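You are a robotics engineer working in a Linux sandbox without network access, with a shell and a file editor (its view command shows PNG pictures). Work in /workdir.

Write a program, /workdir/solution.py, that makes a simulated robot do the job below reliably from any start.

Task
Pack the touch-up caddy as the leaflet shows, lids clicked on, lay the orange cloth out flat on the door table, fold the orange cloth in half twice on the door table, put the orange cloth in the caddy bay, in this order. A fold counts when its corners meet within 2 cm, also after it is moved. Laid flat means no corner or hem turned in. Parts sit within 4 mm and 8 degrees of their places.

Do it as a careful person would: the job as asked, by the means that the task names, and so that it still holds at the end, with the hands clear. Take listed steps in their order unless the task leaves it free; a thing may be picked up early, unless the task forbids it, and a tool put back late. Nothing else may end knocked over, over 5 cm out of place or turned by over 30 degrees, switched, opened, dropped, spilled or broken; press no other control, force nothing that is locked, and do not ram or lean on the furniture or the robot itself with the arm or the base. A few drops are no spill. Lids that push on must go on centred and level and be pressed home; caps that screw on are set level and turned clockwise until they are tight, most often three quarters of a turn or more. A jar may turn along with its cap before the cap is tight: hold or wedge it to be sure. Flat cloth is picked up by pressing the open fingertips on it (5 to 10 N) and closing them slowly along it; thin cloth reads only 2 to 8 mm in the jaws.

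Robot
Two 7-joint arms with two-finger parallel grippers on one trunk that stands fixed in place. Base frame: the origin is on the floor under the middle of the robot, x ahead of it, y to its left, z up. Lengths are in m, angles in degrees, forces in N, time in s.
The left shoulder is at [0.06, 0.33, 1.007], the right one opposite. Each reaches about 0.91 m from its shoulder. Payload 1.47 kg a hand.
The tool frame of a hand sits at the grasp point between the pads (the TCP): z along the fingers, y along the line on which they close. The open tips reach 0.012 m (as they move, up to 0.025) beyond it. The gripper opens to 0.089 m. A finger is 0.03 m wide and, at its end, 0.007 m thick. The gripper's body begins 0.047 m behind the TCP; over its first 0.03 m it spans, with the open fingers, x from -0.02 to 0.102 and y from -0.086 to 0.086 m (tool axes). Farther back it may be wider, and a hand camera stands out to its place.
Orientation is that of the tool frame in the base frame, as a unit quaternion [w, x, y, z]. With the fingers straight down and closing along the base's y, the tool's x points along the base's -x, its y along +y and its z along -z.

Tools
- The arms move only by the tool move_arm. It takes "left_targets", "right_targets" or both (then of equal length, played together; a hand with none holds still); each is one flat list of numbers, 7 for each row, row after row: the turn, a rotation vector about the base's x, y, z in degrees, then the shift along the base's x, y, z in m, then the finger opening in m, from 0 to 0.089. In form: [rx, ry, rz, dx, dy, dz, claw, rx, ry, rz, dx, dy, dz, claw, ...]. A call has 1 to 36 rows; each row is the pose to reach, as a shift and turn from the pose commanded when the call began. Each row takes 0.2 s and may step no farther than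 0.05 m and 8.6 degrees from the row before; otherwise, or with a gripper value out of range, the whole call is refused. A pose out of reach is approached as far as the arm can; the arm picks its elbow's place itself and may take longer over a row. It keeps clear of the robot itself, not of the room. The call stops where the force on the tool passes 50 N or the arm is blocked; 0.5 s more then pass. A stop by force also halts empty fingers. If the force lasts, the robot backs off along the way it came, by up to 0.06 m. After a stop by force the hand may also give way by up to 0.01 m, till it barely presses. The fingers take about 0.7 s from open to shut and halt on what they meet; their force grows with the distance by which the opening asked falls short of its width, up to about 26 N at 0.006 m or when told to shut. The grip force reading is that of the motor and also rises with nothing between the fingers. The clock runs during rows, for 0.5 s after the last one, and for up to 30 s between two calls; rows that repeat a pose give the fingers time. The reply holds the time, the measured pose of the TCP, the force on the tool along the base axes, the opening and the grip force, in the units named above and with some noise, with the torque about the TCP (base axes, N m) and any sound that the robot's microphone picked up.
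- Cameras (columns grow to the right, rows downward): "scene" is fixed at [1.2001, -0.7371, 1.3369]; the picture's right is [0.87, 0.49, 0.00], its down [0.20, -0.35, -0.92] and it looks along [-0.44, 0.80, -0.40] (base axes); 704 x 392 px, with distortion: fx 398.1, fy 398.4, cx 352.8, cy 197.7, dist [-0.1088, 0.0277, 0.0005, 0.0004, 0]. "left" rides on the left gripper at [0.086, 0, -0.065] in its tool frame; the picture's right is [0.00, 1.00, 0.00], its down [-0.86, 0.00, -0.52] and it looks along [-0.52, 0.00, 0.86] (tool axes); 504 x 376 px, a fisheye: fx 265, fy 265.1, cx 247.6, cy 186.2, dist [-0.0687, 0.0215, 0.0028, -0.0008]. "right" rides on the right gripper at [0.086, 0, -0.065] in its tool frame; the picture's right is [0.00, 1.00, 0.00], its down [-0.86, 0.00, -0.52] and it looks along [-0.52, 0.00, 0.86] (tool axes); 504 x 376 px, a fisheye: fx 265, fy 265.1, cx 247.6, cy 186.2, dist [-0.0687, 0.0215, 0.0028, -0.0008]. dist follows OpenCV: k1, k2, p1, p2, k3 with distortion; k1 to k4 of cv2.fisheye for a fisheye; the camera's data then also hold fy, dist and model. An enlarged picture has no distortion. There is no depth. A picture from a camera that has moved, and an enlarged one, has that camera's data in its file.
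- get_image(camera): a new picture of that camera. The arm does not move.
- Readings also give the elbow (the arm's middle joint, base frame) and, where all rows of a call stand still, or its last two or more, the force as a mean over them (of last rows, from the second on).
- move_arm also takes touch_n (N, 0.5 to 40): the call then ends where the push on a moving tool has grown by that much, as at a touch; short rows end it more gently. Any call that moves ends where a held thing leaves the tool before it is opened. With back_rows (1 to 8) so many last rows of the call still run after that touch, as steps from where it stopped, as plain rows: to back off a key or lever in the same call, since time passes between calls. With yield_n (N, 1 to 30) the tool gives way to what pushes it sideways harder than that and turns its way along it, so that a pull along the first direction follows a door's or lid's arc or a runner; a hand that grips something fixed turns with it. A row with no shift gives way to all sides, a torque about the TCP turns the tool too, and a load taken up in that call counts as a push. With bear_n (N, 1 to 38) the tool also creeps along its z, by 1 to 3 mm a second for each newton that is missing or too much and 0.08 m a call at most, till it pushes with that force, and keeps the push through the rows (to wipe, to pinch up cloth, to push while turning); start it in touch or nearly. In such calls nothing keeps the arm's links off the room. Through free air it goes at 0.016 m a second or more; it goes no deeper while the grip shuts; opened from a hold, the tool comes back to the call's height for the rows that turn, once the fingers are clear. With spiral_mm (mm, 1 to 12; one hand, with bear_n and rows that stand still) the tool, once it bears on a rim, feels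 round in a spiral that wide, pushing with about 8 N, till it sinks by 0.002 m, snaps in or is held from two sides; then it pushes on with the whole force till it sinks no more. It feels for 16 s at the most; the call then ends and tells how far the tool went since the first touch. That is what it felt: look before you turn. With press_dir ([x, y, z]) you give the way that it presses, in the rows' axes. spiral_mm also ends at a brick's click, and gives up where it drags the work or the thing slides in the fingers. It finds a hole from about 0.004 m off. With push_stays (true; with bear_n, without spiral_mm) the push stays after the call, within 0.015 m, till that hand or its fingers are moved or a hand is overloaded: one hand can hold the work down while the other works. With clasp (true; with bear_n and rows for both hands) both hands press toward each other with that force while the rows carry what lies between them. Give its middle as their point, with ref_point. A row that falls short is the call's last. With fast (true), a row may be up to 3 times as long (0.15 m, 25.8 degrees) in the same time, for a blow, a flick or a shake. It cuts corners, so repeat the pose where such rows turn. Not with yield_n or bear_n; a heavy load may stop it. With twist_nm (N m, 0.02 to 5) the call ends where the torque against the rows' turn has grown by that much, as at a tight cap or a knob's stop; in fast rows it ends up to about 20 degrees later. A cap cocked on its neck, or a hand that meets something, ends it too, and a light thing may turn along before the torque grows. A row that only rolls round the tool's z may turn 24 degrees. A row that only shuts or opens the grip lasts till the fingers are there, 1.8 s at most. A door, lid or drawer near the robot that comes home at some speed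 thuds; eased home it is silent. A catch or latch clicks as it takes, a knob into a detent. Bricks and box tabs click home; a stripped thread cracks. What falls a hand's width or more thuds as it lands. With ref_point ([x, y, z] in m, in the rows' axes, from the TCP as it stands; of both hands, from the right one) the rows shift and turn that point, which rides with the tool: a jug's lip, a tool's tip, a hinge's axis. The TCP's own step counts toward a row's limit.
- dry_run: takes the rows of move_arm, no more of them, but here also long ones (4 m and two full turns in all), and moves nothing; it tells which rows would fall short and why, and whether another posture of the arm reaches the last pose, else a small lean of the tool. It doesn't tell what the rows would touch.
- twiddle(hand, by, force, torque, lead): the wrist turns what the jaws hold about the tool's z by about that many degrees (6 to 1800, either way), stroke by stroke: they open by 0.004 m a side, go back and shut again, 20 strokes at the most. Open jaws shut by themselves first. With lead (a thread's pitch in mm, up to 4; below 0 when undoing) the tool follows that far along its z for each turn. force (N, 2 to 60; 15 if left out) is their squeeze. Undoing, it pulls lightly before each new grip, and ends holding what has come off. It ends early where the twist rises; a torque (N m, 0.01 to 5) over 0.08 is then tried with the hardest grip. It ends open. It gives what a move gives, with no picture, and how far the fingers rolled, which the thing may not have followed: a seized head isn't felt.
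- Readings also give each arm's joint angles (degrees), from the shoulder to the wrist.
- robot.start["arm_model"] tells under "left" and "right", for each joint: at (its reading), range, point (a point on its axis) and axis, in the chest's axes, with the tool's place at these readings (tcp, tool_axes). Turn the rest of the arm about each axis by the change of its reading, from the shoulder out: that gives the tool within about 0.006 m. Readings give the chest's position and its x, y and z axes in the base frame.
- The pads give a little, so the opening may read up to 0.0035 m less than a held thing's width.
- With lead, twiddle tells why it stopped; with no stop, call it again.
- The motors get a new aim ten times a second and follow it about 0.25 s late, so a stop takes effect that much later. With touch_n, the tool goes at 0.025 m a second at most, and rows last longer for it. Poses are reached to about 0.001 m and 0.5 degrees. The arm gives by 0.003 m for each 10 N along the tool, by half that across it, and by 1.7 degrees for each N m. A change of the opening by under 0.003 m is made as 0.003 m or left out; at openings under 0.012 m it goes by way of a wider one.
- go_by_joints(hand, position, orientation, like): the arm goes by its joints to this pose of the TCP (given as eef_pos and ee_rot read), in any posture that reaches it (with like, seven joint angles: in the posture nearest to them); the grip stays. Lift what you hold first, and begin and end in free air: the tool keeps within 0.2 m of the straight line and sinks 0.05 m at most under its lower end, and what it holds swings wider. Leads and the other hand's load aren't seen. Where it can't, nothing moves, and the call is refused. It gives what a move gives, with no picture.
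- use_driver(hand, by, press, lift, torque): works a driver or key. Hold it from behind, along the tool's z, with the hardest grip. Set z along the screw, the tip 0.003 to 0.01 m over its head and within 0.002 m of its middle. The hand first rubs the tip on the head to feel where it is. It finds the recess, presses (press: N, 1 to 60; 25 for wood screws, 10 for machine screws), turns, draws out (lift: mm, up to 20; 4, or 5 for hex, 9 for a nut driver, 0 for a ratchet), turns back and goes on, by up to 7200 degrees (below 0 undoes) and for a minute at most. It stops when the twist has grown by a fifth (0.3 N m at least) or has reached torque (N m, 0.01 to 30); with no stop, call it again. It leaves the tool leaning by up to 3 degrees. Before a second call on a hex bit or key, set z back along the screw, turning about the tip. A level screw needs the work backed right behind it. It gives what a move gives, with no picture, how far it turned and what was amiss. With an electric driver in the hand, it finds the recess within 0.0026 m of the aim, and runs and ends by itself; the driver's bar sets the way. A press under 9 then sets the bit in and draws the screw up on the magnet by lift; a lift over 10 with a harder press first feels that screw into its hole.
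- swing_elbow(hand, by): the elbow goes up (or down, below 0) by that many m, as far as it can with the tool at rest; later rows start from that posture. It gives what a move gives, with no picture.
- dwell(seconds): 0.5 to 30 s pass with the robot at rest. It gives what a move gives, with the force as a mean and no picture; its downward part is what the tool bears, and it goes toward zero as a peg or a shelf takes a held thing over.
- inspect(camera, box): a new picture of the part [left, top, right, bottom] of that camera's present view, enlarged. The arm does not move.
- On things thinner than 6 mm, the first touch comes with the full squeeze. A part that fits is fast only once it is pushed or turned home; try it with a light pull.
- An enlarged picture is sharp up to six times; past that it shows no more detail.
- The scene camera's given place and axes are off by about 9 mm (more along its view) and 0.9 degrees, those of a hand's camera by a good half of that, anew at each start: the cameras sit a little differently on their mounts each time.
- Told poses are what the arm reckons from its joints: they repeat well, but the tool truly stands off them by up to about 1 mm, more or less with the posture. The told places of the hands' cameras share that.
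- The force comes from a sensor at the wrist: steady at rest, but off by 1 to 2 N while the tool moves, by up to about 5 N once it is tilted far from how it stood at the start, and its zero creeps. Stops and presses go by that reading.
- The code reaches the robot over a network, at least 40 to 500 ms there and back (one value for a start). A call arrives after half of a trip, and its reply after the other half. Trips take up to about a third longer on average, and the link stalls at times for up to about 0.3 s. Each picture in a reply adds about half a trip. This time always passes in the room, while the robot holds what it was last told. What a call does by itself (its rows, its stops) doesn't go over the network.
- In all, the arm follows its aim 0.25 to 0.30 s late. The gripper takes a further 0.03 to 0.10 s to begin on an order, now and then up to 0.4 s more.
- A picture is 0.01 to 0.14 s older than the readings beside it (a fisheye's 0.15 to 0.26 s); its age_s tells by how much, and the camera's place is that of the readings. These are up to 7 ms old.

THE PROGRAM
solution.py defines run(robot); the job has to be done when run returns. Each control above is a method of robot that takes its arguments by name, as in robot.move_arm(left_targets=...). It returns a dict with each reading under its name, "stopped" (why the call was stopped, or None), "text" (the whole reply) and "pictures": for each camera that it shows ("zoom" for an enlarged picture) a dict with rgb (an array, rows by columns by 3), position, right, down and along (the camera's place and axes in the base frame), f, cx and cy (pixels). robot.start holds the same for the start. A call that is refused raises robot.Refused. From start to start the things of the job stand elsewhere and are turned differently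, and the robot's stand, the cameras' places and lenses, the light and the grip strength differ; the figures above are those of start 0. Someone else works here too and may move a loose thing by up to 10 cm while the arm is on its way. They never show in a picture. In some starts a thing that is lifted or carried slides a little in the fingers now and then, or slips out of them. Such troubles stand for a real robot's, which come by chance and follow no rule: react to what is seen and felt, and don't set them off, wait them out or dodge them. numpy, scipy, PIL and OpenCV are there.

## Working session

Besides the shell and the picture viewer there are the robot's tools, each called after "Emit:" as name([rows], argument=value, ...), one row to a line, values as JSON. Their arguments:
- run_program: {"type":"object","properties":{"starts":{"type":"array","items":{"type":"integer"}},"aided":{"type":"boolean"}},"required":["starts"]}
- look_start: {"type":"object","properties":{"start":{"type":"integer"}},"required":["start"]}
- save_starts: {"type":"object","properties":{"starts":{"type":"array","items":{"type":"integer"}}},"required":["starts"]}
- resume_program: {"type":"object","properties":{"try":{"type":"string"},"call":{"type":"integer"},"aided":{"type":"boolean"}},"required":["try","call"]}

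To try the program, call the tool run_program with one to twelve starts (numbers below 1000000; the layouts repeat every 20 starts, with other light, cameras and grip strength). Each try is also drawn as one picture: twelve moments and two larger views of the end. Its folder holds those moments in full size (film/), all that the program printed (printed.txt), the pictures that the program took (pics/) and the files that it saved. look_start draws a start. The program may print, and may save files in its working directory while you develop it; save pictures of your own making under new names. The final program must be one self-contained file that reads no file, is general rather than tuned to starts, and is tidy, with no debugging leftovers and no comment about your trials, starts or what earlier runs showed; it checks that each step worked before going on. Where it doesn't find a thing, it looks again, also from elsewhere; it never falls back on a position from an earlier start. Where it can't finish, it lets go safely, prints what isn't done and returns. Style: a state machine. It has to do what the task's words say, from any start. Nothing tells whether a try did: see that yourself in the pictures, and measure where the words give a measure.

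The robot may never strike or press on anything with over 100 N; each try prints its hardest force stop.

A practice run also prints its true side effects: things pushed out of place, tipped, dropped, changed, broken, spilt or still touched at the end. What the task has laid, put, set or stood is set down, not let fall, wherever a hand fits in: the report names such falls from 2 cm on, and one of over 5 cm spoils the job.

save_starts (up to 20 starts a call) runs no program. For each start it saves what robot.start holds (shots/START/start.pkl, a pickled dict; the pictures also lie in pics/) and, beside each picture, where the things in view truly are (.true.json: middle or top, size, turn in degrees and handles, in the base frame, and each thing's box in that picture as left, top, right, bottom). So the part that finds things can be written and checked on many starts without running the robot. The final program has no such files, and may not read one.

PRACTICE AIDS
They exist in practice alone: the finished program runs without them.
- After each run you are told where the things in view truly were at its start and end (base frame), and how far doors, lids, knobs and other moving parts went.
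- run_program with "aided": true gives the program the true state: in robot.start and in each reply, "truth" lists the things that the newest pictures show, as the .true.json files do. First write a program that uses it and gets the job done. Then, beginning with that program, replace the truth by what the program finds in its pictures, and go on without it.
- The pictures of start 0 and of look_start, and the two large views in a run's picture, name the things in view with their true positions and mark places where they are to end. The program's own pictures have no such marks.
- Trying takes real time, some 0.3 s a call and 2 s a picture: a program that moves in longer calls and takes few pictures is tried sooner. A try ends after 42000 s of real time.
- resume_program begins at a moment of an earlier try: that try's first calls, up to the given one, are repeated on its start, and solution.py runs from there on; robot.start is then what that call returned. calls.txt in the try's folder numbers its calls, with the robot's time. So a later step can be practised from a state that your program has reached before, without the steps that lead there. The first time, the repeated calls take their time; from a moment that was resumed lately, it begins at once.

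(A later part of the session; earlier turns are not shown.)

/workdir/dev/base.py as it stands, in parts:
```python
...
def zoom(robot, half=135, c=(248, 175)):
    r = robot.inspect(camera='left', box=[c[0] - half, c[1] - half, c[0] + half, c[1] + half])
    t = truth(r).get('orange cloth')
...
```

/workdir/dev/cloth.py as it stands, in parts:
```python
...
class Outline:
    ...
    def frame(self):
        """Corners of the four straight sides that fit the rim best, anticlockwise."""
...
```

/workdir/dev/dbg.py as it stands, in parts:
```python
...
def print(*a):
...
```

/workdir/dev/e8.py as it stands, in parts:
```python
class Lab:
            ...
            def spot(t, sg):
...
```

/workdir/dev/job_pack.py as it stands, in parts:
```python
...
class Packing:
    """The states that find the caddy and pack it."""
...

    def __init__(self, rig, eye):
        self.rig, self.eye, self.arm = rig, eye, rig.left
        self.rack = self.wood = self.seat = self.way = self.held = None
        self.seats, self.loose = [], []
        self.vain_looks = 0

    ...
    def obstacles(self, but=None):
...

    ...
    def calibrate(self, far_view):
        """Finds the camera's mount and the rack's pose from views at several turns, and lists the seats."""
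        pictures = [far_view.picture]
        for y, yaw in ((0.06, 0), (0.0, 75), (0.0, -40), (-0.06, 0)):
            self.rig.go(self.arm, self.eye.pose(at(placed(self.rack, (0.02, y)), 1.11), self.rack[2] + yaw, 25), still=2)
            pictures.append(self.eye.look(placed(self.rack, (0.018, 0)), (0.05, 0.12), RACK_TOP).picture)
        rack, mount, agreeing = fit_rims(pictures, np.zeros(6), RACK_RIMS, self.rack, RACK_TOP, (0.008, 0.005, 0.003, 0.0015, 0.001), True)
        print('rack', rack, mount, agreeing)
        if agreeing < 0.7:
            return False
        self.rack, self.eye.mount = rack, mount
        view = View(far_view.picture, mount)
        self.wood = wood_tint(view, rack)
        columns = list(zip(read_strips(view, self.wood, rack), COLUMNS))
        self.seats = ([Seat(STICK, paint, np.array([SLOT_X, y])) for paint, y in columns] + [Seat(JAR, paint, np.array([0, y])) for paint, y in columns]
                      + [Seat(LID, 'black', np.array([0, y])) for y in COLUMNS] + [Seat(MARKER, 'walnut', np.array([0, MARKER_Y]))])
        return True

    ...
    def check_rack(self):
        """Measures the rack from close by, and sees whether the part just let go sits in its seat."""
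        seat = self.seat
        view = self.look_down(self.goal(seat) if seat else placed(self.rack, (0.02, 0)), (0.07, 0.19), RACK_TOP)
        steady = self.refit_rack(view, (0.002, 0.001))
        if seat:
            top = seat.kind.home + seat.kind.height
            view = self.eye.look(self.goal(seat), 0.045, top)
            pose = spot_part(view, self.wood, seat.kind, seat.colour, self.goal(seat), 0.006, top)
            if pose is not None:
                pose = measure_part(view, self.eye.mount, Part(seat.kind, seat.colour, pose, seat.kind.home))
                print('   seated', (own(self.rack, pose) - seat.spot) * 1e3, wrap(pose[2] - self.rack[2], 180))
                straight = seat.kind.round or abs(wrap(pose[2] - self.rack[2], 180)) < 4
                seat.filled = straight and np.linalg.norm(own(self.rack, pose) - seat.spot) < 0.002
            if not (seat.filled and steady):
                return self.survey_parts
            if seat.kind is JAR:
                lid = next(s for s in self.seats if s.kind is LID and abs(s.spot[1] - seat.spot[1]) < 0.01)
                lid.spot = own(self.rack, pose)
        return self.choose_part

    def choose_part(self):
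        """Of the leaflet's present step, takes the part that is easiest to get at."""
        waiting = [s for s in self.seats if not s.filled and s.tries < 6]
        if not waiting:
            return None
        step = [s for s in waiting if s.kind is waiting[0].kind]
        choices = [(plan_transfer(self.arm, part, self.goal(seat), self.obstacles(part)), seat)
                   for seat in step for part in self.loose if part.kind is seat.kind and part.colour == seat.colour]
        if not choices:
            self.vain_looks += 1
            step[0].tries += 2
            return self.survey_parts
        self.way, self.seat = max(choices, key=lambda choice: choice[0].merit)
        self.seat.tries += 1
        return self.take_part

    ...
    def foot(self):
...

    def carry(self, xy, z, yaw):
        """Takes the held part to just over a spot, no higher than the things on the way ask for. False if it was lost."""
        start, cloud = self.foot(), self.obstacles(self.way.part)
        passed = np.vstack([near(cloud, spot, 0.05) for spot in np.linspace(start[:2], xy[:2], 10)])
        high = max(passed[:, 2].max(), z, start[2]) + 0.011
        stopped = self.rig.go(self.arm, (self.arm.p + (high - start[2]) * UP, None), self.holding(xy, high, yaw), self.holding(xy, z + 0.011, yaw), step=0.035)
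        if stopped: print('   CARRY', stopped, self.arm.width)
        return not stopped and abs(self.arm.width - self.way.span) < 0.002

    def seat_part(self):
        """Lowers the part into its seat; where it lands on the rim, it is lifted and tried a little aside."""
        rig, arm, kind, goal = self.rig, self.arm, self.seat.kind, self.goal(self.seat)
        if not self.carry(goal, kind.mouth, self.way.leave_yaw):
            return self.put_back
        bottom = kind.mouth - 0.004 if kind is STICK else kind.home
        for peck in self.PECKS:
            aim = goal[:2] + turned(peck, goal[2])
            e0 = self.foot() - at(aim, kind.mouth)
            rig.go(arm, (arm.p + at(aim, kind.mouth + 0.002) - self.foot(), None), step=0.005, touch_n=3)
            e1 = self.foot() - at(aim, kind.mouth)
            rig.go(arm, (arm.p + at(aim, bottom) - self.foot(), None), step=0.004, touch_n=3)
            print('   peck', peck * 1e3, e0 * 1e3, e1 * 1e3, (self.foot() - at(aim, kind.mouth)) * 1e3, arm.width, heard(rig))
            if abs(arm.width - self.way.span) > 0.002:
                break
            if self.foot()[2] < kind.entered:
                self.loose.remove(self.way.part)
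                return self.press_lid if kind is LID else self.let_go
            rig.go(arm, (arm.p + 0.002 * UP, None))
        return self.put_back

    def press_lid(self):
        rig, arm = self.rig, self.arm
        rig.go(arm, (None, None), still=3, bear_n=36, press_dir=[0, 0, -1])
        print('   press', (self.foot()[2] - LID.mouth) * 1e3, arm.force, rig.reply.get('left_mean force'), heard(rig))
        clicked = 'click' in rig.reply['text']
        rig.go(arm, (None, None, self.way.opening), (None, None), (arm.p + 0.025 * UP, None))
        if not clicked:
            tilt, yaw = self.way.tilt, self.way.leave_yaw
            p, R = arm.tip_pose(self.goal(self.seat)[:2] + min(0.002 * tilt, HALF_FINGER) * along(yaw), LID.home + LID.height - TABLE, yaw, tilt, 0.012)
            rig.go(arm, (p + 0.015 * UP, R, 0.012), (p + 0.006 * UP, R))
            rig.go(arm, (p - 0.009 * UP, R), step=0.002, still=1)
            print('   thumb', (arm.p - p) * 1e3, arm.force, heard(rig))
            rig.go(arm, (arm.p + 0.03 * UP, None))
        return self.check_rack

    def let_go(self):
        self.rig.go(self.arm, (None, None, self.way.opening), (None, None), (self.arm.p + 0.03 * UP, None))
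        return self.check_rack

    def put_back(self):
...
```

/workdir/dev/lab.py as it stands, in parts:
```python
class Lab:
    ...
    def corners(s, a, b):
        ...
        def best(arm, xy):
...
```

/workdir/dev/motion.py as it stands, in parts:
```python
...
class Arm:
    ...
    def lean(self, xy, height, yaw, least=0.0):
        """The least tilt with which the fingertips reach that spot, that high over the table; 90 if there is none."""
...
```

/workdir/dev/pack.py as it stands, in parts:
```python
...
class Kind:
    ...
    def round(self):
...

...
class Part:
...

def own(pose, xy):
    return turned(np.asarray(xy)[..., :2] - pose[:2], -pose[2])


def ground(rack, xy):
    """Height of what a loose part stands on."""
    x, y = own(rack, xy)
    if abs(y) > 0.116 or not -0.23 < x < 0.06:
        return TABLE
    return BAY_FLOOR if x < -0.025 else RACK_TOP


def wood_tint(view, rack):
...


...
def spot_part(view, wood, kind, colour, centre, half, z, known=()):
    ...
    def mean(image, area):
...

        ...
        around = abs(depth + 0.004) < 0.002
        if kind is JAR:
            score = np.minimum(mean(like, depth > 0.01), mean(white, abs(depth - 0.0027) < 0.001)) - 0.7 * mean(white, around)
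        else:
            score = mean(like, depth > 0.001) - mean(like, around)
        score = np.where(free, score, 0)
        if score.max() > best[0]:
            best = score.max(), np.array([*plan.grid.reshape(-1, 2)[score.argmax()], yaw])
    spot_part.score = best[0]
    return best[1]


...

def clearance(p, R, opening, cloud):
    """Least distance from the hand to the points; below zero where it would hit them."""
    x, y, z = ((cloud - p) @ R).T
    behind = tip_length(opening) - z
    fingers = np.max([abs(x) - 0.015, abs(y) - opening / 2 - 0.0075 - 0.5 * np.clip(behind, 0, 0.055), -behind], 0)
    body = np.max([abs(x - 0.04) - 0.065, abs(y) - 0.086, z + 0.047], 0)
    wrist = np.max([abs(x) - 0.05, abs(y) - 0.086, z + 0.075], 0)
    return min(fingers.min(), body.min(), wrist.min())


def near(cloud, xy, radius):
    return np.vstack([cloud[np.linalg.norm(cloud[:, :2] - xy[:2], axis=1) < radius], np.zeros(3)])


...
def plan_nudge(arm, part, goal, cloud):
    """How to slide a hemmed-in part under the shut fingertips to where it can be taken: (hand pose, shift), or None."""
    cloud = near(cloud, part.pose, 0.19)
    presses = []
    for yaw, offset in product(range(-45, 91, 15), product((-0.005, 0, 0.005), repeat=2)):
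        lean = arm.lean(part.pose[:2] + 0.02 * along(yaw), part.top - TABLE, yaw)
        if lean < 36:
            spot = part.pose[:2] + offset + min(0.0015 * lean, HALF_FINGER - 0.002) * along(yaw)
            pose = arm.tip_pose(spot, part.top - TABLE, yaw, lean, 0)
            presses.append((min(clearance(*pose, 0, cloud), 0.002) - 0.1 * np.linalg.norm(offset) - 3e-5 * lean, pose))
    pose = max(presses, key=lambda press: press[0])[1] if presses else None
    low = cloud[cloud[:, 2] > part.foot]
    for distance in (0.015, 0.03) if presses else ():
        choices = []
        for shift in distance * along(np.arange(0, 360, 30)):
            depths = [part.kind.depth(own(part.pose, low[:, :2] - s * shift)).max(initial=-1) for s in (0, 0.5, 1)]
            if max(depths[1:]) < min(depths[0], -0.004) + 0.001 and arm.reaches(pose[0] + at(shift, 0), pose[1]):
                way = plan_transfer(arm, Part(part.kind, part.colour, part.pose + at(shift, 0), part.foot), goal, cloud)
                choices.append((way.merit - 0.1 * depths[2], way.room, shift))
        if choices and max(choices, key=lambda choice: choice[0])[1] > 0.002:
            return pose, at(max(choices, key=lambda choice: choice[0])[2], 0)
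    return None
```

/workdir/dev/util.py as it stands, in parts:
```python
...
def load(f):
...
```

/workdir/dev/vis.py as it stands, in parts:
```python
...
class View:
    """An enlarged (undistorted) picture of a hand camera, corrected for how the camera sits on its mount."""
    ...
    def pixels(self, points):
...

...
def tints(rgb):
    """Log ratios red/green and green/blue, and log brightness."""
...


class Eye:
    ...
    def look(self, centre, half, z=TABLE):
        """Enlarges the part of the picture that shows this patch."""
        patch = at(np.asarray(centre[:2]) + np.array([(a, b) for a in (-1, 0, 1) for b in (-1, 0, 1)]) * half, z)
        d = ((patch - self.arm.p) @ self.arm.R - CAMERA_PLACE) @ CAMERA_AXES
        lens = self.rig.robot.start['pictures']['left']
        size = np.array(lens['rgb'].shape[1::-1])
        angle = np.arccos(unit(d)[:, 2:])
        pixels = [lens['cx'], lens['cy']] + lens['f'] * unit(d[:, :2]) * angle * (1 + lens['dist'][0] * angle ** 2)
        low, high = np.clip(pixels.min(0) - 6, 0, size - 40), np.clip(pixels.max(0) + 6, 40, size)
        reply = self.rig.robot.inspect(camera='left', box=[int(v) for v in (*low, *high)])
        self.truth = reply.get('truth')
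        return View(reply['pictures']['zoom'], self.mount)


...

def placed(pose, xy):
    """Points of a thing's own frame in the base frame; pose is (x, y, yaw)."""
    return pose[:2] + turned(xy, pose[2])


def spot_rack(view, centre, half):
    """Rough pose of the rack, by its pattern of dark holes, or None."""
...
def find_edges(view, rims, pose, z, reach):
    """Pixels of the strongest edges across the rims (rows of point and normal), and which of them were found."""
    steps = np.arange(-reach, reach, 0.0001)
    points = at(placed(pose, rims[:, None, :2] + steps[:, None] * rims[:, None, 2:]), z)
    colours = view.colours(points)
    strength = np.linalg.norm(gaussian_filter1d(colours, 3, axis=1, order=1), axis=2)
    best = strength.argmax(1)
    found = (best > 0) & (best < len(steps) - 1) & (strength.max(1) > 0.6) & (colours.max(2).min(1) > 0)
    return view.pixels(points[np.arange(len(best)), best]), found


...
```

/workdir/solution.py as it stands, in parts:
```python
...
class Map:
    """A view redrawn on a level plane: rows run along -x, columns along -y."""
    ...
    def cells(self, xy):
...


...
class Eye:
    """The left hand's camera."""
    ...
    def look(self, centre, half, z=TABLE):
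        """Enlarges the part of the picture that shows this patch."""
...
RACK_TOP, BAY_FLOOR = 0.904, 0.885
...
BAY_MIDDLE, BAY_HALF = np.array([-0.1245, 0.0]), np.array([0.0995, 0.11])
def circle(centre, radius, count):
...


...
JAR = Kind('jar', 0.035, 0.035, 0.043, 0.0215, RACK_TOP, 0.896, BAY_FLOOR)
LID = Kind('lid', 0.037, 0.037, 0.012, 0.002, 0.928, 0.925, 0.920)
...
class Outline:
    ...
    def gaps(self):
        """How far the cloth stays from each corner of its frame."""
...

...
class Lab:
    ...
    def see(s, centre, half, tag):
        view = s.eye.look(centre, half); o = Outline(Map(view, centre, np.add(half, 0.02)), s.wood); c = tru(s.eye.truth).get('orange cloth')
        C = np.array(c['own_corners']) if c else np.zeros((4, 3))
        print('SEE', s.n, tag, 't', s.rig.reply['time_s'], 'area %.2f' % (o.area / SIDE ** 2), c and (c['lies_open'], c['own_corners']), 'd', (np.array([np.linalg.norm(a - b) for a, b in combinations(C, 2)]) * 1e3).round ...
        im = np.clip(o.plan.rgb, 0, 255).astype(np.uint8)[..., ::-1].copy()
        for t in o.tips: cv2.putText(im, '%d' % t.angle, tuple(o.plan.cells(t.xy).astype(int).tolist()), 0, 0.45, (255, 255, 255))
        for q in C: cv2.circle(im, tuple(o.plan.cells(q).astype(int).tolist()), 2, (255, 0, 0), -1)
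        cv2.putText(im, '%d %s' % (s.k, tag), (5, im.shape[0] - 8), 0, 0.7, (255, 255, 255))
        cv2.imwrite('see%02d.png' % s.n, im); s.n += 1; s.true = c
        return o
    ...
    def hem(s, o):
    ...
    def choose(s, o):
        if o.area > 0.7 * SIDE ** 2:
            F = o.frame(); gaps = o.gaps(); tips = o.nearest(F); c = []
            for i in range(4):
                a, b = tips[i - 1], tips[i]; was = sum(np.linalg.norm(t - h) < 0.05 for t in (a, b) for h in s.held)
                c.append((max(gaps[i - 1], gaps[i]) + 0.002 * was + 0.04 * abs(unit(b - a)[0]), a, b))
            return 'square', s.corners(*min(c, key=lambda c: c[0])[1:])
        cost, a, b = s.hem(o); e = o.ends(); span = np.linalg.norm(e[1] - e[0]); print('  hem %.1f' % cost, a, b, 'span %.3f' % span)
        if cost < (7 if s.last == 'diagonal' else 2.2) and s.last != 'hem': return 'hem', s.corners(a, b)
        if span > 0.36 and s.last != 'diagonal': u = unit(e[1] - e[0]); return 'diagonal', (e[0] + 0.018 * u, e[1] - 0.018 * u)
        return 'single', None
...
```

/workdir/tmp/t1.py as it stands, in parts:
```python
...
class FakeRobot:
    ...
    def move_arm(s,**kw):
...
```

```bash
cd /workdir; mkdir -p src; cat > src/a_motion.py <<'E'
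"""Packs the touch-up caddy, lays the orange cloth out, folds it twice and puts it into the caddy's bay.

The job is a state machine: every state is a method that does one step, checks it and returns the next state.
The left hand's camera does all the looking. The leaflet's stand is slid aside for the work with both hands and put back.
Lengths are in metres, angles in degrees.
"""
from dataclasses import dataclass
from itertools import permutations, product

import cv2
import numpy as np
from scipy.ndimage import gaussian_filter1d
from scipy.optimize import least_squares
from scipy.spatial.transform import Rotation as Rot

TABLE, TABLE_NEAR, TABLE_FAR = 0.88, 0.4, 1.0
UP = np.array([0.0, 0.0, 1.0])
WIDE = 0.089
HALF_FINGER = 0.014
CAMERA_PLACE = np.array([0.086, 0.0, -0.065])
CAMERA_AXES = np.array([[0.0, 1.0, 0.0], [-0.857, 0.0, -0.515], [-0.515, 0.0, 0.857]]).T


class Trouble(Exception):
    """The job cannot go on."""


# ---------------------------------------------------------------- geometry

def at(xy, z):
    xy = np.asarray(xy, float)[..., :2]
    return np.concatenate([xy, np.broadcast_to(z, xy.shape[:-1])[..., None]], -1)


def along(angle):
    return np.stack([np.cos(np.radians(angle)), np.sin(np.radians(angle))], -1)


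def turned(xy, angle):
    return np.asarray(xy, float) @ np.array([along(angle), along(angle + 90)])


def length(v):
    return np.linalg.norm(v, axis=-1)


def unit(v):
    return np.asarray(v, float) / np.maximum(length(v), 1e-9)[..., None]


def cross(a, b):
    return a[..., 0] * b[..., 1] - a[..., 1] * b[..., 0]


def heading(v):
    return float(np.degrees(np.arctan2(v[1], v[0])))


def wrap(angle, period=360.0):
    return (angle + period / 2) % period - period / 2


def placed(pose, xy):
    """Points of a thing's own frame in the base frame; its pose is (x, y, yaw)."""
    return pose[:2] + turned(np.asarray(xy)[..., :2], pose[2])


def own(pose, xy):
    """Points of the base frame in a thing's own frame."""
    return turned(np.asarray(xy)[..., :2] - pose[:2], -pose[2])


# ---------------------------------------------------------------- arms

def tool(yaw, tilt=0.0):
    """Orientation with the camera's side toward `yaw` and the fingers tilted that way from straight down."""
    return Rot.from_euler('ZY', [yaw, -tilt], degrees=True).as_matrix() @ np.diag([1.0, -1.0, -1.0])


def tip_length(opening):
    return 0.025 - 2.2 * (opening - 0.012) ** 2


def tip_pose(xy, z, yaw, tilt, opening):
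    """Pose that has the fingertips over a spot with their lowest edge at z."""
    R = tool(yaw, tilt)
    return at(xy, z + HALF_FINGER * abs(R[2, 0])) - tip_length(opening) * R[:, 2], R


def clearance(p, R, opening, cloud):
    """Least distance from the hand to the points; below zero where it would hit them."""
    x, y, z = ((cloud - p) @ R).T
    behind = tip_length(opening) - z
    fingers = np.max([abs(x) - 0.015, abs(y) - opening / 2 - 0.0075 - 0.5 * np.clip(behind, 0, 0.055), -behind], 0)
    body = np.max([abs(x - 0.04) - 0.065, abs(y) - 0.086, z + 0.047], 0)
    wrist = np.max([abs(x) - 0.05, abs(y) - 0.086, z + 0.075], 0)
    return min(fingers.min(), body.min(), wrist.min())


class Arm:
    """One arm's latest readings, and its reach."""

    def __init__(self, side):
        self.side = side
        self.shoulder = np.array([0.06, 0.33 if side == 'left' else -0.33, 1.007])
        self.claw = WIDE
        self.p = self.R = self.width = self.force = None

    def read(self, reply):
        w, x, y, z = reply[self.side + '_ee_rot']
        self.p, self.R = np.array(reply[self.side + '_eef_pos']), Rot.from_quat([x, y, z, w]).as_matrix()
        self.width, self.force = reply[self.side + '_width'], np.array(reply[self.side + '_contact_force'])

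    def reaches(self, p, R):
        to_wrist = p - 0.247 * R[:, 2] - self.shoulder
        ahead = to_wrist @ R[:, 2]
        return np.hypot(ahead, np.sqrt(to_wrist @ to_wrist - ahead ** 2) - 0.076) < 0.63

    def least_tilt(self, xy, z, yaw):
        """The least tilt with which the fingertips reach a spot; 90 if there is none."""
        return next((tilt for tilt in np.arange(0, 60, 2.0) if self.reaches(*tip_pose(xy, z, yaw, tilt, 0.03))), 90.0)

    def carrying(self, xy, height, yaw, lean=(0.0, 0.0)):
        """Pose with the shut fingertips that high over the table. They point by `lean` degrees along x and y, and farther out if the reach asks for it."""
        for extra in range(0, 70, 2):
            x, y = lean + extra * unit(xy - self.shoulder[:2])
            R = Rot.from_rotvec([y, -x, 0], degrees=True).as_matrix() @ tool(yaw)
            p = at(xy, TABLE + height) - tip_length(0) * R[:, 2]
            if self.reaches(p, R):
                return p, R
        raise Trouble(f'the {self.side} arm does not reach {np.round(xy, 2)}')


class Rig:
    """Moves the arms through poses of the base frame."""

    def __init__(self, robot):
        self.robot = robot
        self.arms = self.left, self.right = Arm('left'), Arm('right')
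        self.reply = None
        self.read(robot.start)

    def read(self, reply):
        self.reply = reply
        for arm in self.arms:
            arm.read(reply)
        return reply['stopped']

    def move(self, plans, step=0.045, still=0, **options):
        """Each arm of `plans` passes its equally many goals (position, orientation[, opening]), where None keeps a value. Returns why it stopped, if so."""
        tracks = {arm: [(arm.p, arm.R, arm.claw)] for arm in plans}
        for goals in zip(*plans.values()):
            legs = {}
            for arm, goal in zip(plans, goals):
                last = tracks[arm][-1]
                p, R, claw = [old if new is None else new for old, new in zip(last, (*goal, None))]
                legs[arm] = last, np.asarray(p) - last[0], Rot.from_matrix(R @ last[1].T).as_rotvec(), claw - last[2]
            count = int(np.ceil(max(max(length(shift) / step, np.degrees(length(turn)) / 8, 1) for _, shift, turn, _ in legs.values())))
            for arm, ((p, R, claw), shift, turn, widening) in legs.items():
                tracks[arm] += [(p + s * shift, Rot.from_rotvec(s * turn).as_matrix() @ R, claw + s * widening) for s in np.arange(1, count + 1) / count]
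        tracks = {arm: track[1:] + track[-1:] * still for arm, track in tracks.items()}
        for first in range(0, max(map(len, tracks.values())), 36):
            rows = {}
            for arm, track in tracks.items():
                part = track[first:first + 36]
                arm.claw = part[-1][2]
                rows[arm.side + '_targets'] = [float(v) for p, R, claw in part for v in (
                    *Rot.from_matrix(R @ arm.R.T).as_rotvec(degrees=True), *(p - arm.p), np.clip(claw, 0, WIDE))]
            stopped = self.read(self.robot.move_arm(**rows, **options))
            dbg_move(self, tracks, first, options)  #dbg
            if stopped:
                return stopped
            if any(length(arm.p - track[first:first + 36][-1][0]) > 0.012 for arm, track in tracks.items()) and 'bear_n' not in options:
                return 'fell short'
        return None

    def go(self, arm, *goals, **options):
        return self.move({arm: goals}, **options)

    def swing(self, arm, p, R, like):
        x, y, z, w = Rot.from_matrix(R).as_quat()
        return self.read(self.robot.go_by_joints(hand=arm.side, position=[float(v) for v in p], orientation=[w, x, y, z], like=like))
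E
python - <<'E'
v=open('/workdir/dev/vis.py').read()
v=v.replace('''def placed(pose, xy):
    """Points of a thing's own frame in the base frame; pose is (x, y, yaw)."""
    return pose[:2] + turned(xy, pose[2])


''','').replace("self.truth = reply.get('truth')","self.truth = reply.get('truth')  #dbg").replace('np.linalg.norm(gaussian_filter1d(colours, 3, axis=1, order=1), axis=2)','length(gaussian_filter1d(colours, 3, axis=1, order=1))')
open('/workdir/src/b_vis.py','w').write(v)
p=open('/workdir/dev/pack.py').read()
a=p.index('def own('); b=p.index('def ground(')
p=p[:a]+p[b:]
a=p.index('def clearance('); b=p.index('def near(')
p=p[:a]+p[b:]
p=p.replace("spot_part.score = best[0]","spot_part.score = best[0]  #dbg").replace("arm.lean(part.pose[:2] + 0.02 * along(yaw), part.top - TABLE, yaw)","arm.least_tilt(part.pose[:2] + 0.02 * along(yaw), part.top, yaw)").replace("arm.tip_pose(spot, part.top - TABLE,","tip_pose(spot, part.top,")
open('/workdir/src/c_parts.py','w').write(p)
E
cat > src/d_stand.py <<'E'


# ---------------------------------------------------------------- the leaflet's stand

# In the stand's own frame x runs away from the robot; the board leans toward the robot, over the base plate.
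STAND_HALF = np.array([0.0965, 0.21])
BOARD = np.array([(0.0965, -0.21, TABLE + 0.003), (0.0965, 0.21, TABLE + 0.003), (-0.048, 0.21, TABLE + 0.265), (-0.048, -0.21, TABLE + 0.265)])
PLATE = np.array([(0.0, 0.21, TABLE), (-0.0965, 0.21, TABLE), (-0.0965, -0.21, TABLE), (0.0, -0.21, TABLE)])
GUSSET = np.array([-0.058, -0.126])


def spot_stand(view, wood, corners, centre, half):
    """Pose of the stand, by the white edges that run through these of its corners, or None."""
    tint = tints(cv2.GaussianBlur(view.picture['rgb'].astype(np.float32), (0, 0), 0.7)) - wood
    white = np.clip(-(tint[..., 0] + tint[..., 1]) / 0.3, 0, 1) * (tint[..., 2] > -0.7) * (tint[..., 0] > -0.4)
    white = np.pad(white, 1)
    edges = list(zip(corners, corners[1:]))
    spots = np.vstack([a + np.linspace(0.08, 0.92, 10)[:, None] * (b - a) for a, b in edges])
    inward = np.repeat([unit(corners.mean(0) - (a + b) / 2) for a, b in edges], 10, 0)
    pose, yaws, score = np.array([*centre, 0.0]), np.arange(-24, 25, 4.0), 0.0
    for cell, reach in ((0.01, 0.012), (0.002, 0.004)):
        places = pose[:2] + np.array(list(product(*(np.arange(-h, h, cell) for h in half))))
        scores = []
        for yaw in yaws:
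            inside, outside = [np.clip(view.pixels(at(places[:, None] + turned(rim[:, :2], yaw), rim[:, 2])) + 1.5, 0, np.array(white.shape[::-1]) - 1).astype(int)
                               for rim in (spots + reach * inward, spots - reach * inward)]
            scores.append((white[inside[..., 1], inside[..., 0]] - white[outside[..., 1], outside[..., 0]]).mean(1))
        turn, place = np.unravel_index(np.argmax(scores), np.shape(scores))
        pose, score = np.array([*places[place], yaws[turn]]), max(score, np.max(scores))
        half, yaws = (0.02, 0.02), pose[2] + np.arange(-4, 4.1, 0.5)
    spot_stand.score = score  #dbg
    return pose if score > 0.45 else None


def stand_cloud(pose):
    """Points of the stand's board, base plate and gussets."""
    rise, side = np.mgrid[0:1:28j, -1:1:31j].reshape(2, -1, 1)
    board = BOARD[0] + rise * (BOARD[3] - BOARD[0]) + (side + 1) * (0, STAND_HALF[1], 0)
    plate = at(np.hstack([2 * rise - 1, side]) * STAND_HALF, TABLE + 0.004)
    gussets = np.hstack([-0.085 + 0.065 * rise, np.sign(side + 0.01) * GUSSET[1], TABLE + 0.21 * rise])
    points = np.vstack([board, plate, gussets])
    return at(placed(pose, points), points[:, 2])


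def gusset_hold(pose, back=0.0):
    """Pose of the right hand at the gusset on its side, or that far back from it."""
    R = tool(pose[2], 60)
    return at(placed(pose, GUSSET), TABLE + 0.06) - back * R[:, 2], R
E
cat > tmp/t3.py <<'E'
import glob,pickle,time
exec(''.join(open('src/%s.py'%f).read() for f in ('a_motion','b_vis','c_parts','d_stand')))
for f in sorted(glob.glob('runs/018*/leaf.pkl')):
    pics,lf=pickle.load(open(f,'rb'))
    for p in pics:
        v=View(p,np.zeros(6)); wood=wood_tint(v,np.array([0.655,lf['centre'][1]+0.6,0])); t=time.time()
        q=spot_stand(v,wood,BOARD[[3,0,1,2]],(0.6,0.05),(0.22,0.35))
        print(f[5:16],q if q is None else np.round((q-[*lf['centre'][:2],lf['yaw']-90])*[1e3,1e3,1],1),round(spot_stand.score,2),round(time.time()-t,1))
for s,y in ((4,.084),(7,.085),(11,-.017),(16,.081),(1,.081)):
    import json
    fs=sorted(glob.glob('runs/013_start%d/pics/*zoom.json'%s))[6]; p=json.load(open(fs)); p['rgb']=cv2.imread(fs[:-4]+'png')[...,::-1]
    if s==4: print(p.keys())
    l=open('runs/013_start%d/log.txt'%s).read().split('\nwood ')[1].split('\n')[0]; wood,mount=[np.array(eval(x)) for x in l.split(' mount ')]
    p={k:np.array(v) if isinstance(v,list) else v for k,v in p.items()}
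    q=spot_stand(View(p,mount),wood,PLATE,(0.8,y),(0.2,0.15)); print(s,q,y+0.015,spot_stand.score)
E
python tmp/t3.py
```

```text
018_start14 [ 1.   7.  -0.5] 0.77 0.2
018_start14 [-1.  -3.  -1.5] 0.86 0.2
018_start16 [ 0. 13. -1.] 0.66 0.2
018_start16 [ 0.  9. -1.] 0.84 0.3
018_start2/ [2.  7.  0.5] 0.46 0.3
018_start2/ [ 4.  1. -1.] 0.77 0.3
018_start3/ [4.  2.  0.5] 0.6 0.3
018_start3/ [ 2. -2.  0.] 0.82 0.3
018_start7/ [ 5. 11.  1.] 0.71 0.3
018_start7/ [ 5.  1. -2.] 0.89 0.3
018_start9/ [5.  9.  0.5] 0.58 0.3
018_start9/ [ 3.  -1.  -0.5] 0.81 0.3
dict_keys(['position', 'right', 'down', 'along', 'f', 'cx', 'cy', 'age_s', 'rgb'])
4 [0.92 0.1  0.  ] 0.099 0.9295546743604872
7 [ 0.924  0.099 -0.5  ] 0.1 0.9046968460083007
11 [ 0.922 -0.005 -1.5  ] -0.0020000000000000018 0.9358587370978461
16 [0.92  0.095 0.5  ] 0.096 0.958549902174208
1 [0.922 0.097 0.5  ] 0.096 0.9084800084431967
```

```bash
cd /workdir; cat > src/e_cloth.py <<'E'


# ---------------------------------------------------------------- the cloth as it is seen

SIDE = 0.31


@dataclass
class Tip:
    index: int          # on the rim
    xy: np.ndarray
    inward: np.ndarray
    angle: float


def cloth_mask(plan, wood):
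    """The largest orange patch on the table."""
    tint = tints(cv2.GaussianBlur(plan.rgb, (0, 0), 0.8)) - wood
    orange = plan.seen & (tint[..., 0] > 0.18) & (tint[..., 2] > -1.2) & (plan.grid[..., 0] > TABLE_NEAR) & (plan.grid[..., 0] < TABLE_FAR - 0.02)
    orange = cv2.morphologyEx(orange.astype(np.uint8), cv2.MORPH_CLOSE, np.ones((3, 3), np.uint8))
    contours = sorted(cv2.findContours(orange, cv2.RETR_EXTERNAL, cv2.CHAIN_APPROX_NONE)[0], key=cv2.contourArea)
    return cv2.drawContours(np.zeros_like(orange), contours[-1:], -1, 1, -1)


class Outline:
    """The cloth's silhouette: its rim, anticlockwise in steps of a millimetre, the tips that stand out of it and the four sides that fit it."""

    def __init__(self, plan, mask):
        self.plan = plan  #dbg
        self.share = mask.sum() * plan.cell ** 2 / SIDE ** 2
        self.middle = plan.grid[mask > 0].mean(0)
        contour = max(cv2.findContours(mask, cv2.RETR_EXTERNAL, cv2.CHAIN_APPROX_NONE)[0], key=len)
        rim = gaussian_filter1d(plan.xy(contour[:, 0]), 1.0, axis=0, mode='wrap')
        rim = rim if cross(rim, np.roll(rim, -1, 0)).sum() > 0 else rim[::-1]
        rim = np.vstack([rim, rim[:1]])
        run = np.r_[0, np.cumsum(length(np.diff(rim, axis=0)))]
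        self.rim = np.stack([np.interp(np.arange(0, run[-1], 0.001), run, axis) for axis in rim.T], 1)
        self.tips = self.find_tips()
        self.corners = self.fit_corners()
        self.sides = length(self.corners - np.roll(self.corners, 1, 0))
        self.gaps = np.array([max(-self.depth(corner), 0) for corner in self.corners])

    def find_tips(self):
        def bend(span):
            back, ahead = (unit(np.roll(self.rim, k, 0) - self.rim) for k in (span, -span))
            return np.degrees(np.arctan2(cross(ahead, back), (ahead * back).sum(1))) % 360, unit(ahead + back)

        (wide, inward), (close, _) = bend(25), bend(8)
        angles, tips = (wide + close) / 2, []
        while angles.min() < 145 or not tips:
            i = angles.argmin()
            tips.append(Tip(i, self.rim[i], inward[i], angles[i]))
            angles[np.arange(i - 20, i + 21) % len(angles)] = 180
        return tips

    def fit_corners(self):
        box = cv2.boxPoints(cv2.minAreaRect(self.rim.astype(np.float32))).astype(float)
        box = box if cross(box[1] - box[0], box[2] - box[1]) > 0 else box[::-1]
        lines = []
        for a, b in zip(box, np.roll(box, -1, 0)):
            run, depth = (self.rim - a) @ (b - a) / length(b - a) ** 2, cross(unit(b - a), self.rim - a)
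            side = self.rim[(abs(run - 0.5) < 0.36) & (depth < 0.3 * length(box - np.roll(box, 1, 0)).min())]
            lines.append(cv2.fitLine((side if len(side) > 30 else np.array([a, b])) * 1e3, cv2.DIST_HUBER, 0, 0.01, 0.01).reshape(2, 2) / 1e3)
        crossings = [p + u * cross(q - p, v) / cross(u, v) if abs(cross(u, v)) > 0.7 else corner for corner, (u, p), (v, q) in zip(box, np.roll(lines, 1, 0), lines)]
        return np.array(crossings, float)

    def depth(self, xy):
        """How far a spot lies inside the rim."""
        return cv2.pointPolygonTest((self.rim * 1e3).astype(np.float32), tuple(xy * 1e3), True) / 1e3

    def nearest(self, spots):
        return self.rim[length(np.asarray(spots)[:, None] - self.rim).argmin(1)]

    def midline(self, toward):
        """The middle of the side that faces a direction, and that of the opposite side."""
        middles = self.nearest((self.corners + np.roll(self.corners, -1, 0)) / 2)
        first = (middles @ along(toward)).argmax()
        return middles[first], middles[first - 2]

    def ends(self):
        """The two points of the rim that lie farthest apart."""
        rim = self.rim[::3]
        apart = length(rim[:, None] - rim)
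        return rim[list(np.unravel_index(apart.argmax(), apart.shape))]

    def hems(self):
        """(doubt, a, b) for all stretches of the rim that could be a whole hem from corner a to corner b."""
        for a, b in permutations(self.tips, 2):
            stretch = np.roll(self.rim, -a.index, 0)[:(b.index - a.index) % len(self.rim) + 1]
            span, way = length(b.xy - a.xy), unit(b.xy - a.xy)
            if 0.22 < span < SIDE + 0.02 and len(stretch) < 360:
                sharper, blunter = sorted((a.angle, b.angle))
                bow = abs(cross(way, stretch - a.xy)).max()
                yield abs(span - 0.3) / 0.025 + bow / 0.015 + max(sharper - 100, 0) / 5 + max(blunter - 105, 0) / 20 + 0.8 * abs(way[0]), a.xy, b.xy


# ---------------------------------------------------------------- how to pinch the cloth

ONE_LAYER, ALL_LAYERS = 0.042, 0.07   # openings: an inner layer slips out of a narrow pinch and stays in a wide one
HOLDING = 0.0007                      # least opening with cloth between the shut fingers


@dataclass
class Pinch:
    arm: Arm
    xy: np.ndarray
    floor: float
    yaw: float
    tilt: float
    opening: float
    inward: np.ndarray   # the finger on this side keeps its place while the other one closes on it; zero: both move

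    @property
    def held(self):
        """Where the fingers meet."""
        closing = along(self.yaw + 90)
        return self.xy + self.opening / 2 * closing * np.sign(closing @ self.inward)

    def pose(self, height, claw):
        xy = self.held + (self.xy - self.held) * claw / self.opening
        return (*tip_pose(xy, self.floor + height, self.yaw, self.tilt, claw), claw)


def plan_pinch(arm, xy, floor, yaws, opening, inward, cloud):
    """The pinch at the first of the yaws that the arm reaches fairly upright and clear of the points, or None."""
    choices = []
    for rank, yaw in enumerate(yaws):
        pinch = Pinch(arm, xy, floor, yaw, 0.0, opening, np.asarray(inward))
        pinch.tilt = max(arm.least_tilt(spot, floor, yaw) for spot in (xy, pinch.held))
        if pinch.tilt <= 32 and clearance(*pinch.pose(0, opening), near(cloud, xy, 0.2)) > 0.003:
            choices.append((rank + max(pinch.tilt - 16, 0) / 4, pinch))
    return min(choices, key=lambda choice: choice[0])[1] if choices and xy[0] > TABLE_NEAR + 0.006 else None


def around(yaw, most):
    """Angles that stray ever farther from a yaw, to both sides."""
    return yaw + np.array(sorted(range(-most, most + 1, 15), key=abs))
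E
cat > src/g_fold.py <<'E'


class Standing:
    """The states that slide the leaflet's stand out of the way and back."""

    PARKED = 0.925

    def __init__(self, job):
        self.job, self.rig, self.eye = job, job.rig, job.eye
        self.pose = self.home = self.goal = self.then = None
        self.slides = 0

    def find(self):
        """Looks for the stand where it should be, then from other places."""
        expected = self.pose if self.pose is not None else np.array([0.5, self.job.rack[1] - 0.58])
        models = [(BOARD[[3, 0, 1, 2]], 0.62, 0.58), (PLATE, 0.52, 0.84)]
        for aside, (corners, camera_x, x) in product((0, 0.15, -0.15), models[::1 if expected[0] < 0.72 else -1]):
            y = expected[1] + aside
            self.rig.go(self.rig.left, (*self.eye.pose([camera_x, y + 0.04, 1.38], 0, 25), WIDE), still=1)
            view = self.eye.look((0.65, y), (0.35, 0.42), TABLE + 0.1)
            pose = spot_stand(view, self.job.wood, corners, (x, y), (0.2, 0.2))
            dbg_stand(self, pose)  #dbg
            if pose is not None:
                self.pose = pose
                return
        raise Trouble('the leaflet was not found')

    def note_place(self):
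        self.find()
        self.home = self.pose
        return self.job.folding.find_heap

    def park(self):
        self.goal, self.then, self.slides = np.array([self.PARKED, self.home[1] + 0.015, 0]), self.job.folding.look_at_cloth, 0
        return self.check

    def bring_back(self):
        self.goal, self.then, self.slides = self.home, self.job.withdraw, 0
        return self.check

    def check(self):
        self.find()
        if length(self.pose[:2] - self.goal[:2]) < 0.02 and abs(self.pose[2] - self.goal[2]) < 6:
            return self.then
        self.slides += 1
        if self.slides > 4:
            raise Trouble('the leaflet cannot be slid')
        return self.slide

    def slide(self):
        """The right hand takes the stand by its gusset from behind and slides it along the table."""
        rig, arm = self.rig, self.rig.right
        blocked = rig.go(arm, (*gusset_hold(self.pose, 0.13), 0.06), gusset_hold(self.pose, 0.04), gusset_hold(self.pose), still=1)
        if not blocked:
            rig.go(arm, (None, None, 0), still=1)
            dbg('gusset', arm.width)  #dbg
            if 0.001 < arm.width < 0.007:
                way = self.goal - self.pose
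                aside = np.array([0, max(self.pose[1], self.goal[1]), 0])
                between = [(self.pose + share * way) * (1, 0, 1) + aside for share in (0.08, 0.92)]
                if not rig.go(arm, *map(gusset_hold, [*between, self.goal]), step=0.035):
                    self.pose = self.goal
        rig.go(arm, (None, None, 0.05), (None, None), (arm.p - 0.11 * arm.R[:, 2], None))
        if arm.p[0] > 0.6:
            rest = self.job.folding.right_rest
            rig.go(arm, (rest[0] + (0.13, 0.1, -0.02), rest[1]))
            rig.swing(arm, *rest, self.job.RIGHT_POSTURE)
        return self.check

    def is_clear_of(self, outline):
        """Whether the stand can slide away without running into the cloth."""
        return outline.rim[:, 1].min() > placed(self.home, STAND_HALF * (1, 1))[1] + 0.01


class Folding:
    """The states that lay the cloth out, fold it and put it into the bay."""

    MOST_LAYS = 22

    def __init__(self, job):
        self.job, self.rig, self.eye = job, job.rig, job.eye
        self.left, self.right = job.rig.arms
        self.outline = self.pinches = None
        self.last, self.let_go_at = None, np.zeros((0, 2))   # the last kind of lay, and where it ended
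        self.lays = self.square_lays = self.failures = 0
        self.folds = 0
        self.flat = self.stowed = False
        self.chance = np.random.default_rng(0)

    @property
    def y(self):
        """The middle of the room that the stand has left."""
        return self.job.standing.home[1] + 0.035

    @property
    def right_rest(self):
        return np.array([0.42, self.y - 0.4, 1.17]), tool(0, 30)

    # ---- looking

    def see(self, ys, z=TABLE):
        """The cloth's outline, from the first of these places along the table that shows all of it."""
        for y in ys:
            plans = {self.left: [(*self.eye.pose([0.52, y, 1.36], 0, 26), WIDE)]}
            if self.job.standing.pose[0] > 0.8:
                plans[self.right] = [(*self.right_rest, WIDE)]
            self.rig.move(plans, still=1)
            plan = Map(self.eye.look((0.68, y), (0.3, 0.34)), (0.68, y), (0.3, 0.34), z, 0.003)
            mask = cloth_mask(plan, self.job.wood)
            if mask.sum() * plan.cell ** 2 > 0.005 and not mask[:, :4].any() and not mask[:, -4:].any():
                low, high = plan.grid[mask > 0].min(0), plan.grid[mask > 0].max(0)
                middle, half = (low + high) / 2, (high - low) / 2 + 0.025
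                plan = Map(self.eye.look(middle, half), middle, half, z)
                self.outline = Outline(plan, cloth_mask(plan, self.job.wood))
                dbg_cloth(self)  #dbg
                return self.outline
        raise Trouble('the cloth was not found')

    def see_in_room(self):
        return self.see(self.y + np.array([0, 0.2, 0.45, -0.12]))

    # ---- pinching and letting go

    def plan(self, arm, xy, yaws, opening, inward=(0, 0)):
        floor = ground(self.job.rack, xy)
        cloud = np.vstack([self.job.packing.obstacles(), stand_cloud(self.job.standing.pose)])
        return plan_pinch(arm, xy, floor, yaws, opening, inward, cloud) if floor < RACK_TOP else None

    def pinch(self, pinches):
        """Presses the open fingertips on the cloth, closes them along it and lifts a little. Lets go again unless every hand holds."""
        rig, opening = self.rig, pinches[0].opening
        approaches = {pinch.arm: [(*pinch.arm.carrying(pinch.xy - 0.001 * pinch.tilt * along(pinch.yaw), 0.1, pinch.yaw, pinch.tilt * along(pinch.yaw)), opening),
                                  pinch.pose(0.03, opening)] for pinch in pinches}
        if rig.move(approaches):
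            self.raise_hands(pinches)
            return False
        closing = [(-0.0035, claw) for claw in np.linspace(opening, 0, int(opening / 0.0052) + 1)]
        steps = [(0.008, opening), (-0.0035, opening), *closing, (-0.0035, 0), (0.004, 0), (0.004, 0), (0.014, 0), (0.03, 0)]
        stopped = rig.move({pinch.arm: [pinch.pose(*step) for step in steps] for pinch in pinches})
        dbg('pinch', stopped, [(np.round(p.xy, 3).tolist(), round(p.yaw), p.tilt, p.arm.width) for p in pinches])  #dbg
        if stopped or min(pinch.arm.width for pinch in pinches) < HOLDING:
            self.unpinch(pinches)
            return False
        return True

    def unpinch(self, pinches):
        """A pinch played backwards: the pressing fingertips draw the gathered cloth flat again."""
        claws = np.arange(0.006, pinches[0].opening + 0.009, 0.007)
        steps = [(0.006, 0), (-0.0012, 0), *[(-0.0012, claw) for claw in claws], (-0.0012, claws[-1]), (0.02, claws[-1])]
        self.rig.move({pinch.arm: [pinch.pose(*step) for step in steps] for pinch in pinches}, step=0.03)
        self.raise_hands(pinches)

    def raise_hands(self, pinches):
        self.rig.move({pinch.arm: [(at(pinch.arm.p, TABLE + 0.13), None)] for pinch in pinches})

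    def release_at(self, arm, xy, yaw, inward, floor=TABLE, least_tilt=0):
        tilt = max(arm.least_tilt(xy - 0.03 * inward, floor, yaw), arm.least_tilt(xy, floor, yaw), least_tilt)
        return Pinch(arm, xy - ONE_LAYER / 2 * inward, floor, yaw, tilt, ONE_LAYER, inward)

    # ---- laying the cloth out

    def count_lay(self):
        self.lays += 1
        if self.lays > self.MOST_LAYS:
            raise Trouble('the cloth could not be laid out and folded neatly')

    def pinch_a_tip(self):
        """With the left hand, pinches the sharpest tip that lies far from where the cloth was last held."""
        outline = self.outline
        origin = self.let_go_at.mean(0) if len(self.let_go_at) else outline.middle
        choices = []
        for tip in outline.tips:
            yaws = [yaw for yaw in wrap(around(heading(tip.inward) + 90, 75), 180)]
            for inset in (0.03, 0.045, 0.06, 0.08):
                pinch = self.plan(self.left, tip.xy + inset * tip.inward, yaws, ONE_LAYER)
                if pinch and outline.depth(pinch.xy) > 0.006:
                    choices.append((abs(tip.angle - 92) + 1000 * inset - 400 * length(tip.xy - origin) + 15 * self.failures * self.chance.normal(), pinch))
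                    break
        if not choices:
            raise Trouble('no part of the cloth is within reach')
        pinch = min(choices, key=lambda choice: choice[0])[1]
        return self.pinch([pinch])

    def lay_from_one_hand(self, start, end):
        """Lets the cloth hang from the left hand over one spot and draws it out along the table to another."""
        arm, way = self.left, unit(end - start)
        self.rig.go(arm, arm.carrying(arm.p[:2], 0.15, heading(arm.R[:, 0])), arm.carrying((arm.p[:2] + start) / 2, 0.46, 0), arm.carrying(start, 0.46, 0), still=2)
        self.rig.go(arm, arm.carrying(start + 0.02 * way, 0.4, 0), arm.carrying(end - 0.07 * way, 0.035, 0), arm.carrying(end, 0.008, 0), step=0.04)
        self.rig.go(arm, (None, None, 0.04), (None, None), (arm.p + at(0.02 * way, 0.1), None))
        self.last, self.let_go_at = 'one hand', end[None]

    def find_heap(self):
        """Takes the cloth out of the stand's way, into the lane between the stand and the caddy."""
        lane = (self.job.standing.home[1] + STAND_HALF[1] + self.job.rack[1] - BAY_HALF[1]) / 2 + 0.01
        outline = self.see(lane + np.array([-0.05, 0.2, -0.3]))
        if self.job.standing.is_clear_of(outline):
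            return self.job.standing.park
        self.count_lay()
        if self.pinch_a_tip():
            self.lay_from_one_hand(np.array([0.43, lane]), np.array([0.84, lane]))
        else:
            self.failures += 1
        return self.find_heap

    def look_at_cloth(self):
        """Decides what the cloth needs next in order to lie flat."""
        before = self.outline.share
        outline = self.see_in_room()
        self.folds = 0
        self.flat = outline.share > 0.95 and outline.sides.min() > SIDE - 0.018 and outline.gaps.max() < 0.0065 + 0.001 * self.square_lays
        if self.flat:
            return self.fold_first
        self.count_lay()
        self.failures = self.failures + 1 if abs(outline.share - before) < 0.04 else 0
        for kind, a, b in self.holds():
            if (a - b) @ (0.25, 1) < 0:
                a, b = b, a
            yaws = around(heading(a - b) - 90, 45 if kind == 'square' else 75)
            self.pinches = [self.plan(self.left, a, yaws, ONE_LAYER, b - a), self.plan(self.right, b, yaws, ONE_LAYER, a - b)]
            if all(self.pinches):
                self.last = kind
                return self.lay_from_both_hands
        return self.lay_anew

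    def holds(self):
        """Pairs of spots for the two hands, the most promising first: the ends of a hem where one shows, else those of a diagonal."""
        outline = self.outline

        def at_hem(a, b):
            way = unit(b - a)
            return a + 0.03 * way + 0.012 * turned(way, 90), b - 0.03 * way + 0.012 * turned(way, 90)

        if outline.share > 0.7:
            corners = np.where(outline.gaps[:, None] < 0.02, outline.corners, outline.nearest(outline.corners))
            just_held = (length(corners[:, None] - self.let_go_at) < 0.08).any(1) & (self.last != 'one hand')

            def doubt(i):
                return max(outline.gaps[i - 1], outline.gaps[i], 0.022) + 0.008 * just_held[[i - 1, i]].sum() + 0.025 * abs(unit(corners[i] - corners[i - 1])[0])

            for i in sorted(range(4), key=lambda i: doubt(i) + 0.004 * self.failures * self.chance.normal()):
                if max(outline.gaps[i - 1], outline.gaps[i]) < 0.05:
                    yield 'square', *at_hem(corners[i - 1], corners[i])
        for doubt, a, b in sorted(outline.hems(), key=lambda hem: hem[0]):
            if doubt < (7 if self.last == 'diagonal' else 2.2) and self.last != 'hem':
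                yield 'hem', *at_hem(a, b)
        a, b = outline.ends()
        if length(b - a) > 0.335 and self.last != 'diagonal':
            yield 'diagonal', a + 0.03 * unit(b - a), b - 0.03 * unit(b - a)

    def lay_anew(self):
        if self.pinch_a_tip():
            self.lay_from_one_hand(np.array([0.59, self.y + 0.28]), np.array([0.59, self.y - 0.18]))
        return self.look_at_cloth

    def pair(self, middle, angle, apart, height, yaws=(-90, -90), lean=(0, 0), splay=0):
        """Poses of both hands on a line at that angle, the left one ahead; their yaws count from the line."""
        return {arm: arm.carrying(middle + side * apart / 2 * along(angle), height, angle + yaw, lean - side * splay * along(angle))
                for arm, side, yaw in zip(self.rig.arms, (1, -1), yaws)}

    def carry(self, pairs, **options):
        return self.rig.move({arm: [pair[arm] for pair in pairs] for arm in self.rig.arms}, **options)

    def lay_from_both_hands(self):
        """Hangs the cloth from both hands, pulls it taut and draws it out on the table, the same face up."""
        rig, (a, b) = self.rig, (pinch.held for pinch in self.pinches)
        if not self.pinch(self.pinches):
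            self.last = None
            return self.look_at_cloth
        angle, apart, middle = heading(a - b), length(a - b) - 0.008, (a + b) / 2
        toward_robot = (self.outline.middle - middle) @ along(angle - 90) > -0.02
        top, height = np.array([0.69 if toward_robot else 0.5, self.y]), 0.27 if self.last == 'diagonal' else 0.335
        outward = np.array([10.0, 0])
        self.carry([self.pair((middle + top) / 2, (angle + 90) / 2, apart, 0.6 * height, lean=outward), self.pair(top, 90, apart, height, lean=2 * outward)], still=1)
        before, spread = self.left.p[1] - self.right.p[1], np.array([0, (0.38 - apart) / 2, 0])
        if min(self.left.width, self.right.width) > HOLDING:
            rig.move({self.left: [(self.left.p + spread, None)], self.right: [(self.right.p - spread, None)]}, step=0.02, touch_n=2)
            apart += self.left.p[1] - self.right.p[1] - before - 0.003
        dbg('taut', self.last, toward_robot, round(apart, 3), self.left.width, self.right.width)  #dbg
        drop = 0.3 if apart < 0.26 else 0.24
        way = np.array([-1.0 if toward_robot else 1.0, 0])
        start, end = np.array([0.605, self.y]) + np.outer((-1, 1), way) * (drop / 2 + 0.012)
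        start, end = (start, end) if toward_robot else (start - 0.018 * way, end - 0.018 * way)
        path = [(start, drop + 0.03)] * 3 + [(start + 0.012 * way, drop), (end - 0.03 * way, 0.022), (end, 0.008)]
        self.carry([self.pair(xy, 90, apart, height, lean=outward) for xy, height in path], step=0.04)
        self.let_go_at = end + np.outer((1, -1), (0, apart / 2))
        self.unpinch([self.release_at(arm, xy, 0, unit(end - xy), least_tilt=0 if toward_robot else 8) for arm, xy in zip(rig.arms, self.let_go_at)])
        self.square_lays += self.last == 'square'
        return self.look_at_cloth

    # ---- folding

    def fold(self, facing, inset, opening, yaws, splay, angle, crease):
        """Lifts the cloth by its midline, so that the halves hang together, turns that line to `angle` and draws the cloth out with its crease at a spot."""
        a, b = self.outline.midline(facing)
        line, way = heading(a - b), along(angle + 90)
        a, b = a - inset * along(line), b + inset * along(line)
        pinches = [self.plan(arm, xy, [line + yaw], opening) for arm, xy, yaw in zip(self.rig.arms, (a, b), yaws)]
        if not all(pinches) or not self.pinch(pinches):
            return False

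        def pair(xy, angle, height, lean=0):
            return self.pair(xy, angle, length(a - b) - 0.001, height, yaws, -lean * way, splay)

        drop, middle = (SIDE - opening) / 2, (a + b) / 2
        end = crease - opening / 2 * way
        start = end - (drop + 0.03) * way
        lift = [pair(middle, line, drop + 0.03)] + [pair(middle + share * (start - middle), line + share * (angle - line), drop + 0.03) for share in (1 / 3, 2 / 3, 1)]
        self.carry(lift, step=0.025, still=2)
        dbg_shot(self, 'up', start)  #dbg
        self.carry([pair(start + 0.015 * way, angle, drop), pair(end - 0.035 * way, angle, 0.028, 30), pair(end, angle, 0.011, 35)], step=0.025)
        dbg('folded', self.left.width, self.right.width)  #dbg
        leaving = [(0.004, 0, 0.012), (0.01, 0, 0.018), (0.024, 0.006, 0.018), (0.045, 0.025, 0.018), (0.06, 0.1, 0.018)]
        self.rig.move({arm: [(arm.p + at(ahead * way, rise), None, claw) for ahead, rise, claw in leaving] for arm in self.rig.arms})
        self.last, self.let_go_at = None, np.zeros((0, 2))
        return True

    def fold_first(self):
        if self.fold(90, 0.013, 0.05, (0, 0), 0, 35, np.array([0.58, self.y - 0.035]) + SIDE / 4 * along(125)):
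            return self.check_first_fold
        self.count_lay()
        return self.lay_anew if self.chance.random() < 0.3 else self.look_at_cloth

    def check_first_fold(self):
        outline = self.see_in_room()
        short, long = np.sort(outline.sides).reshape(2, 2)
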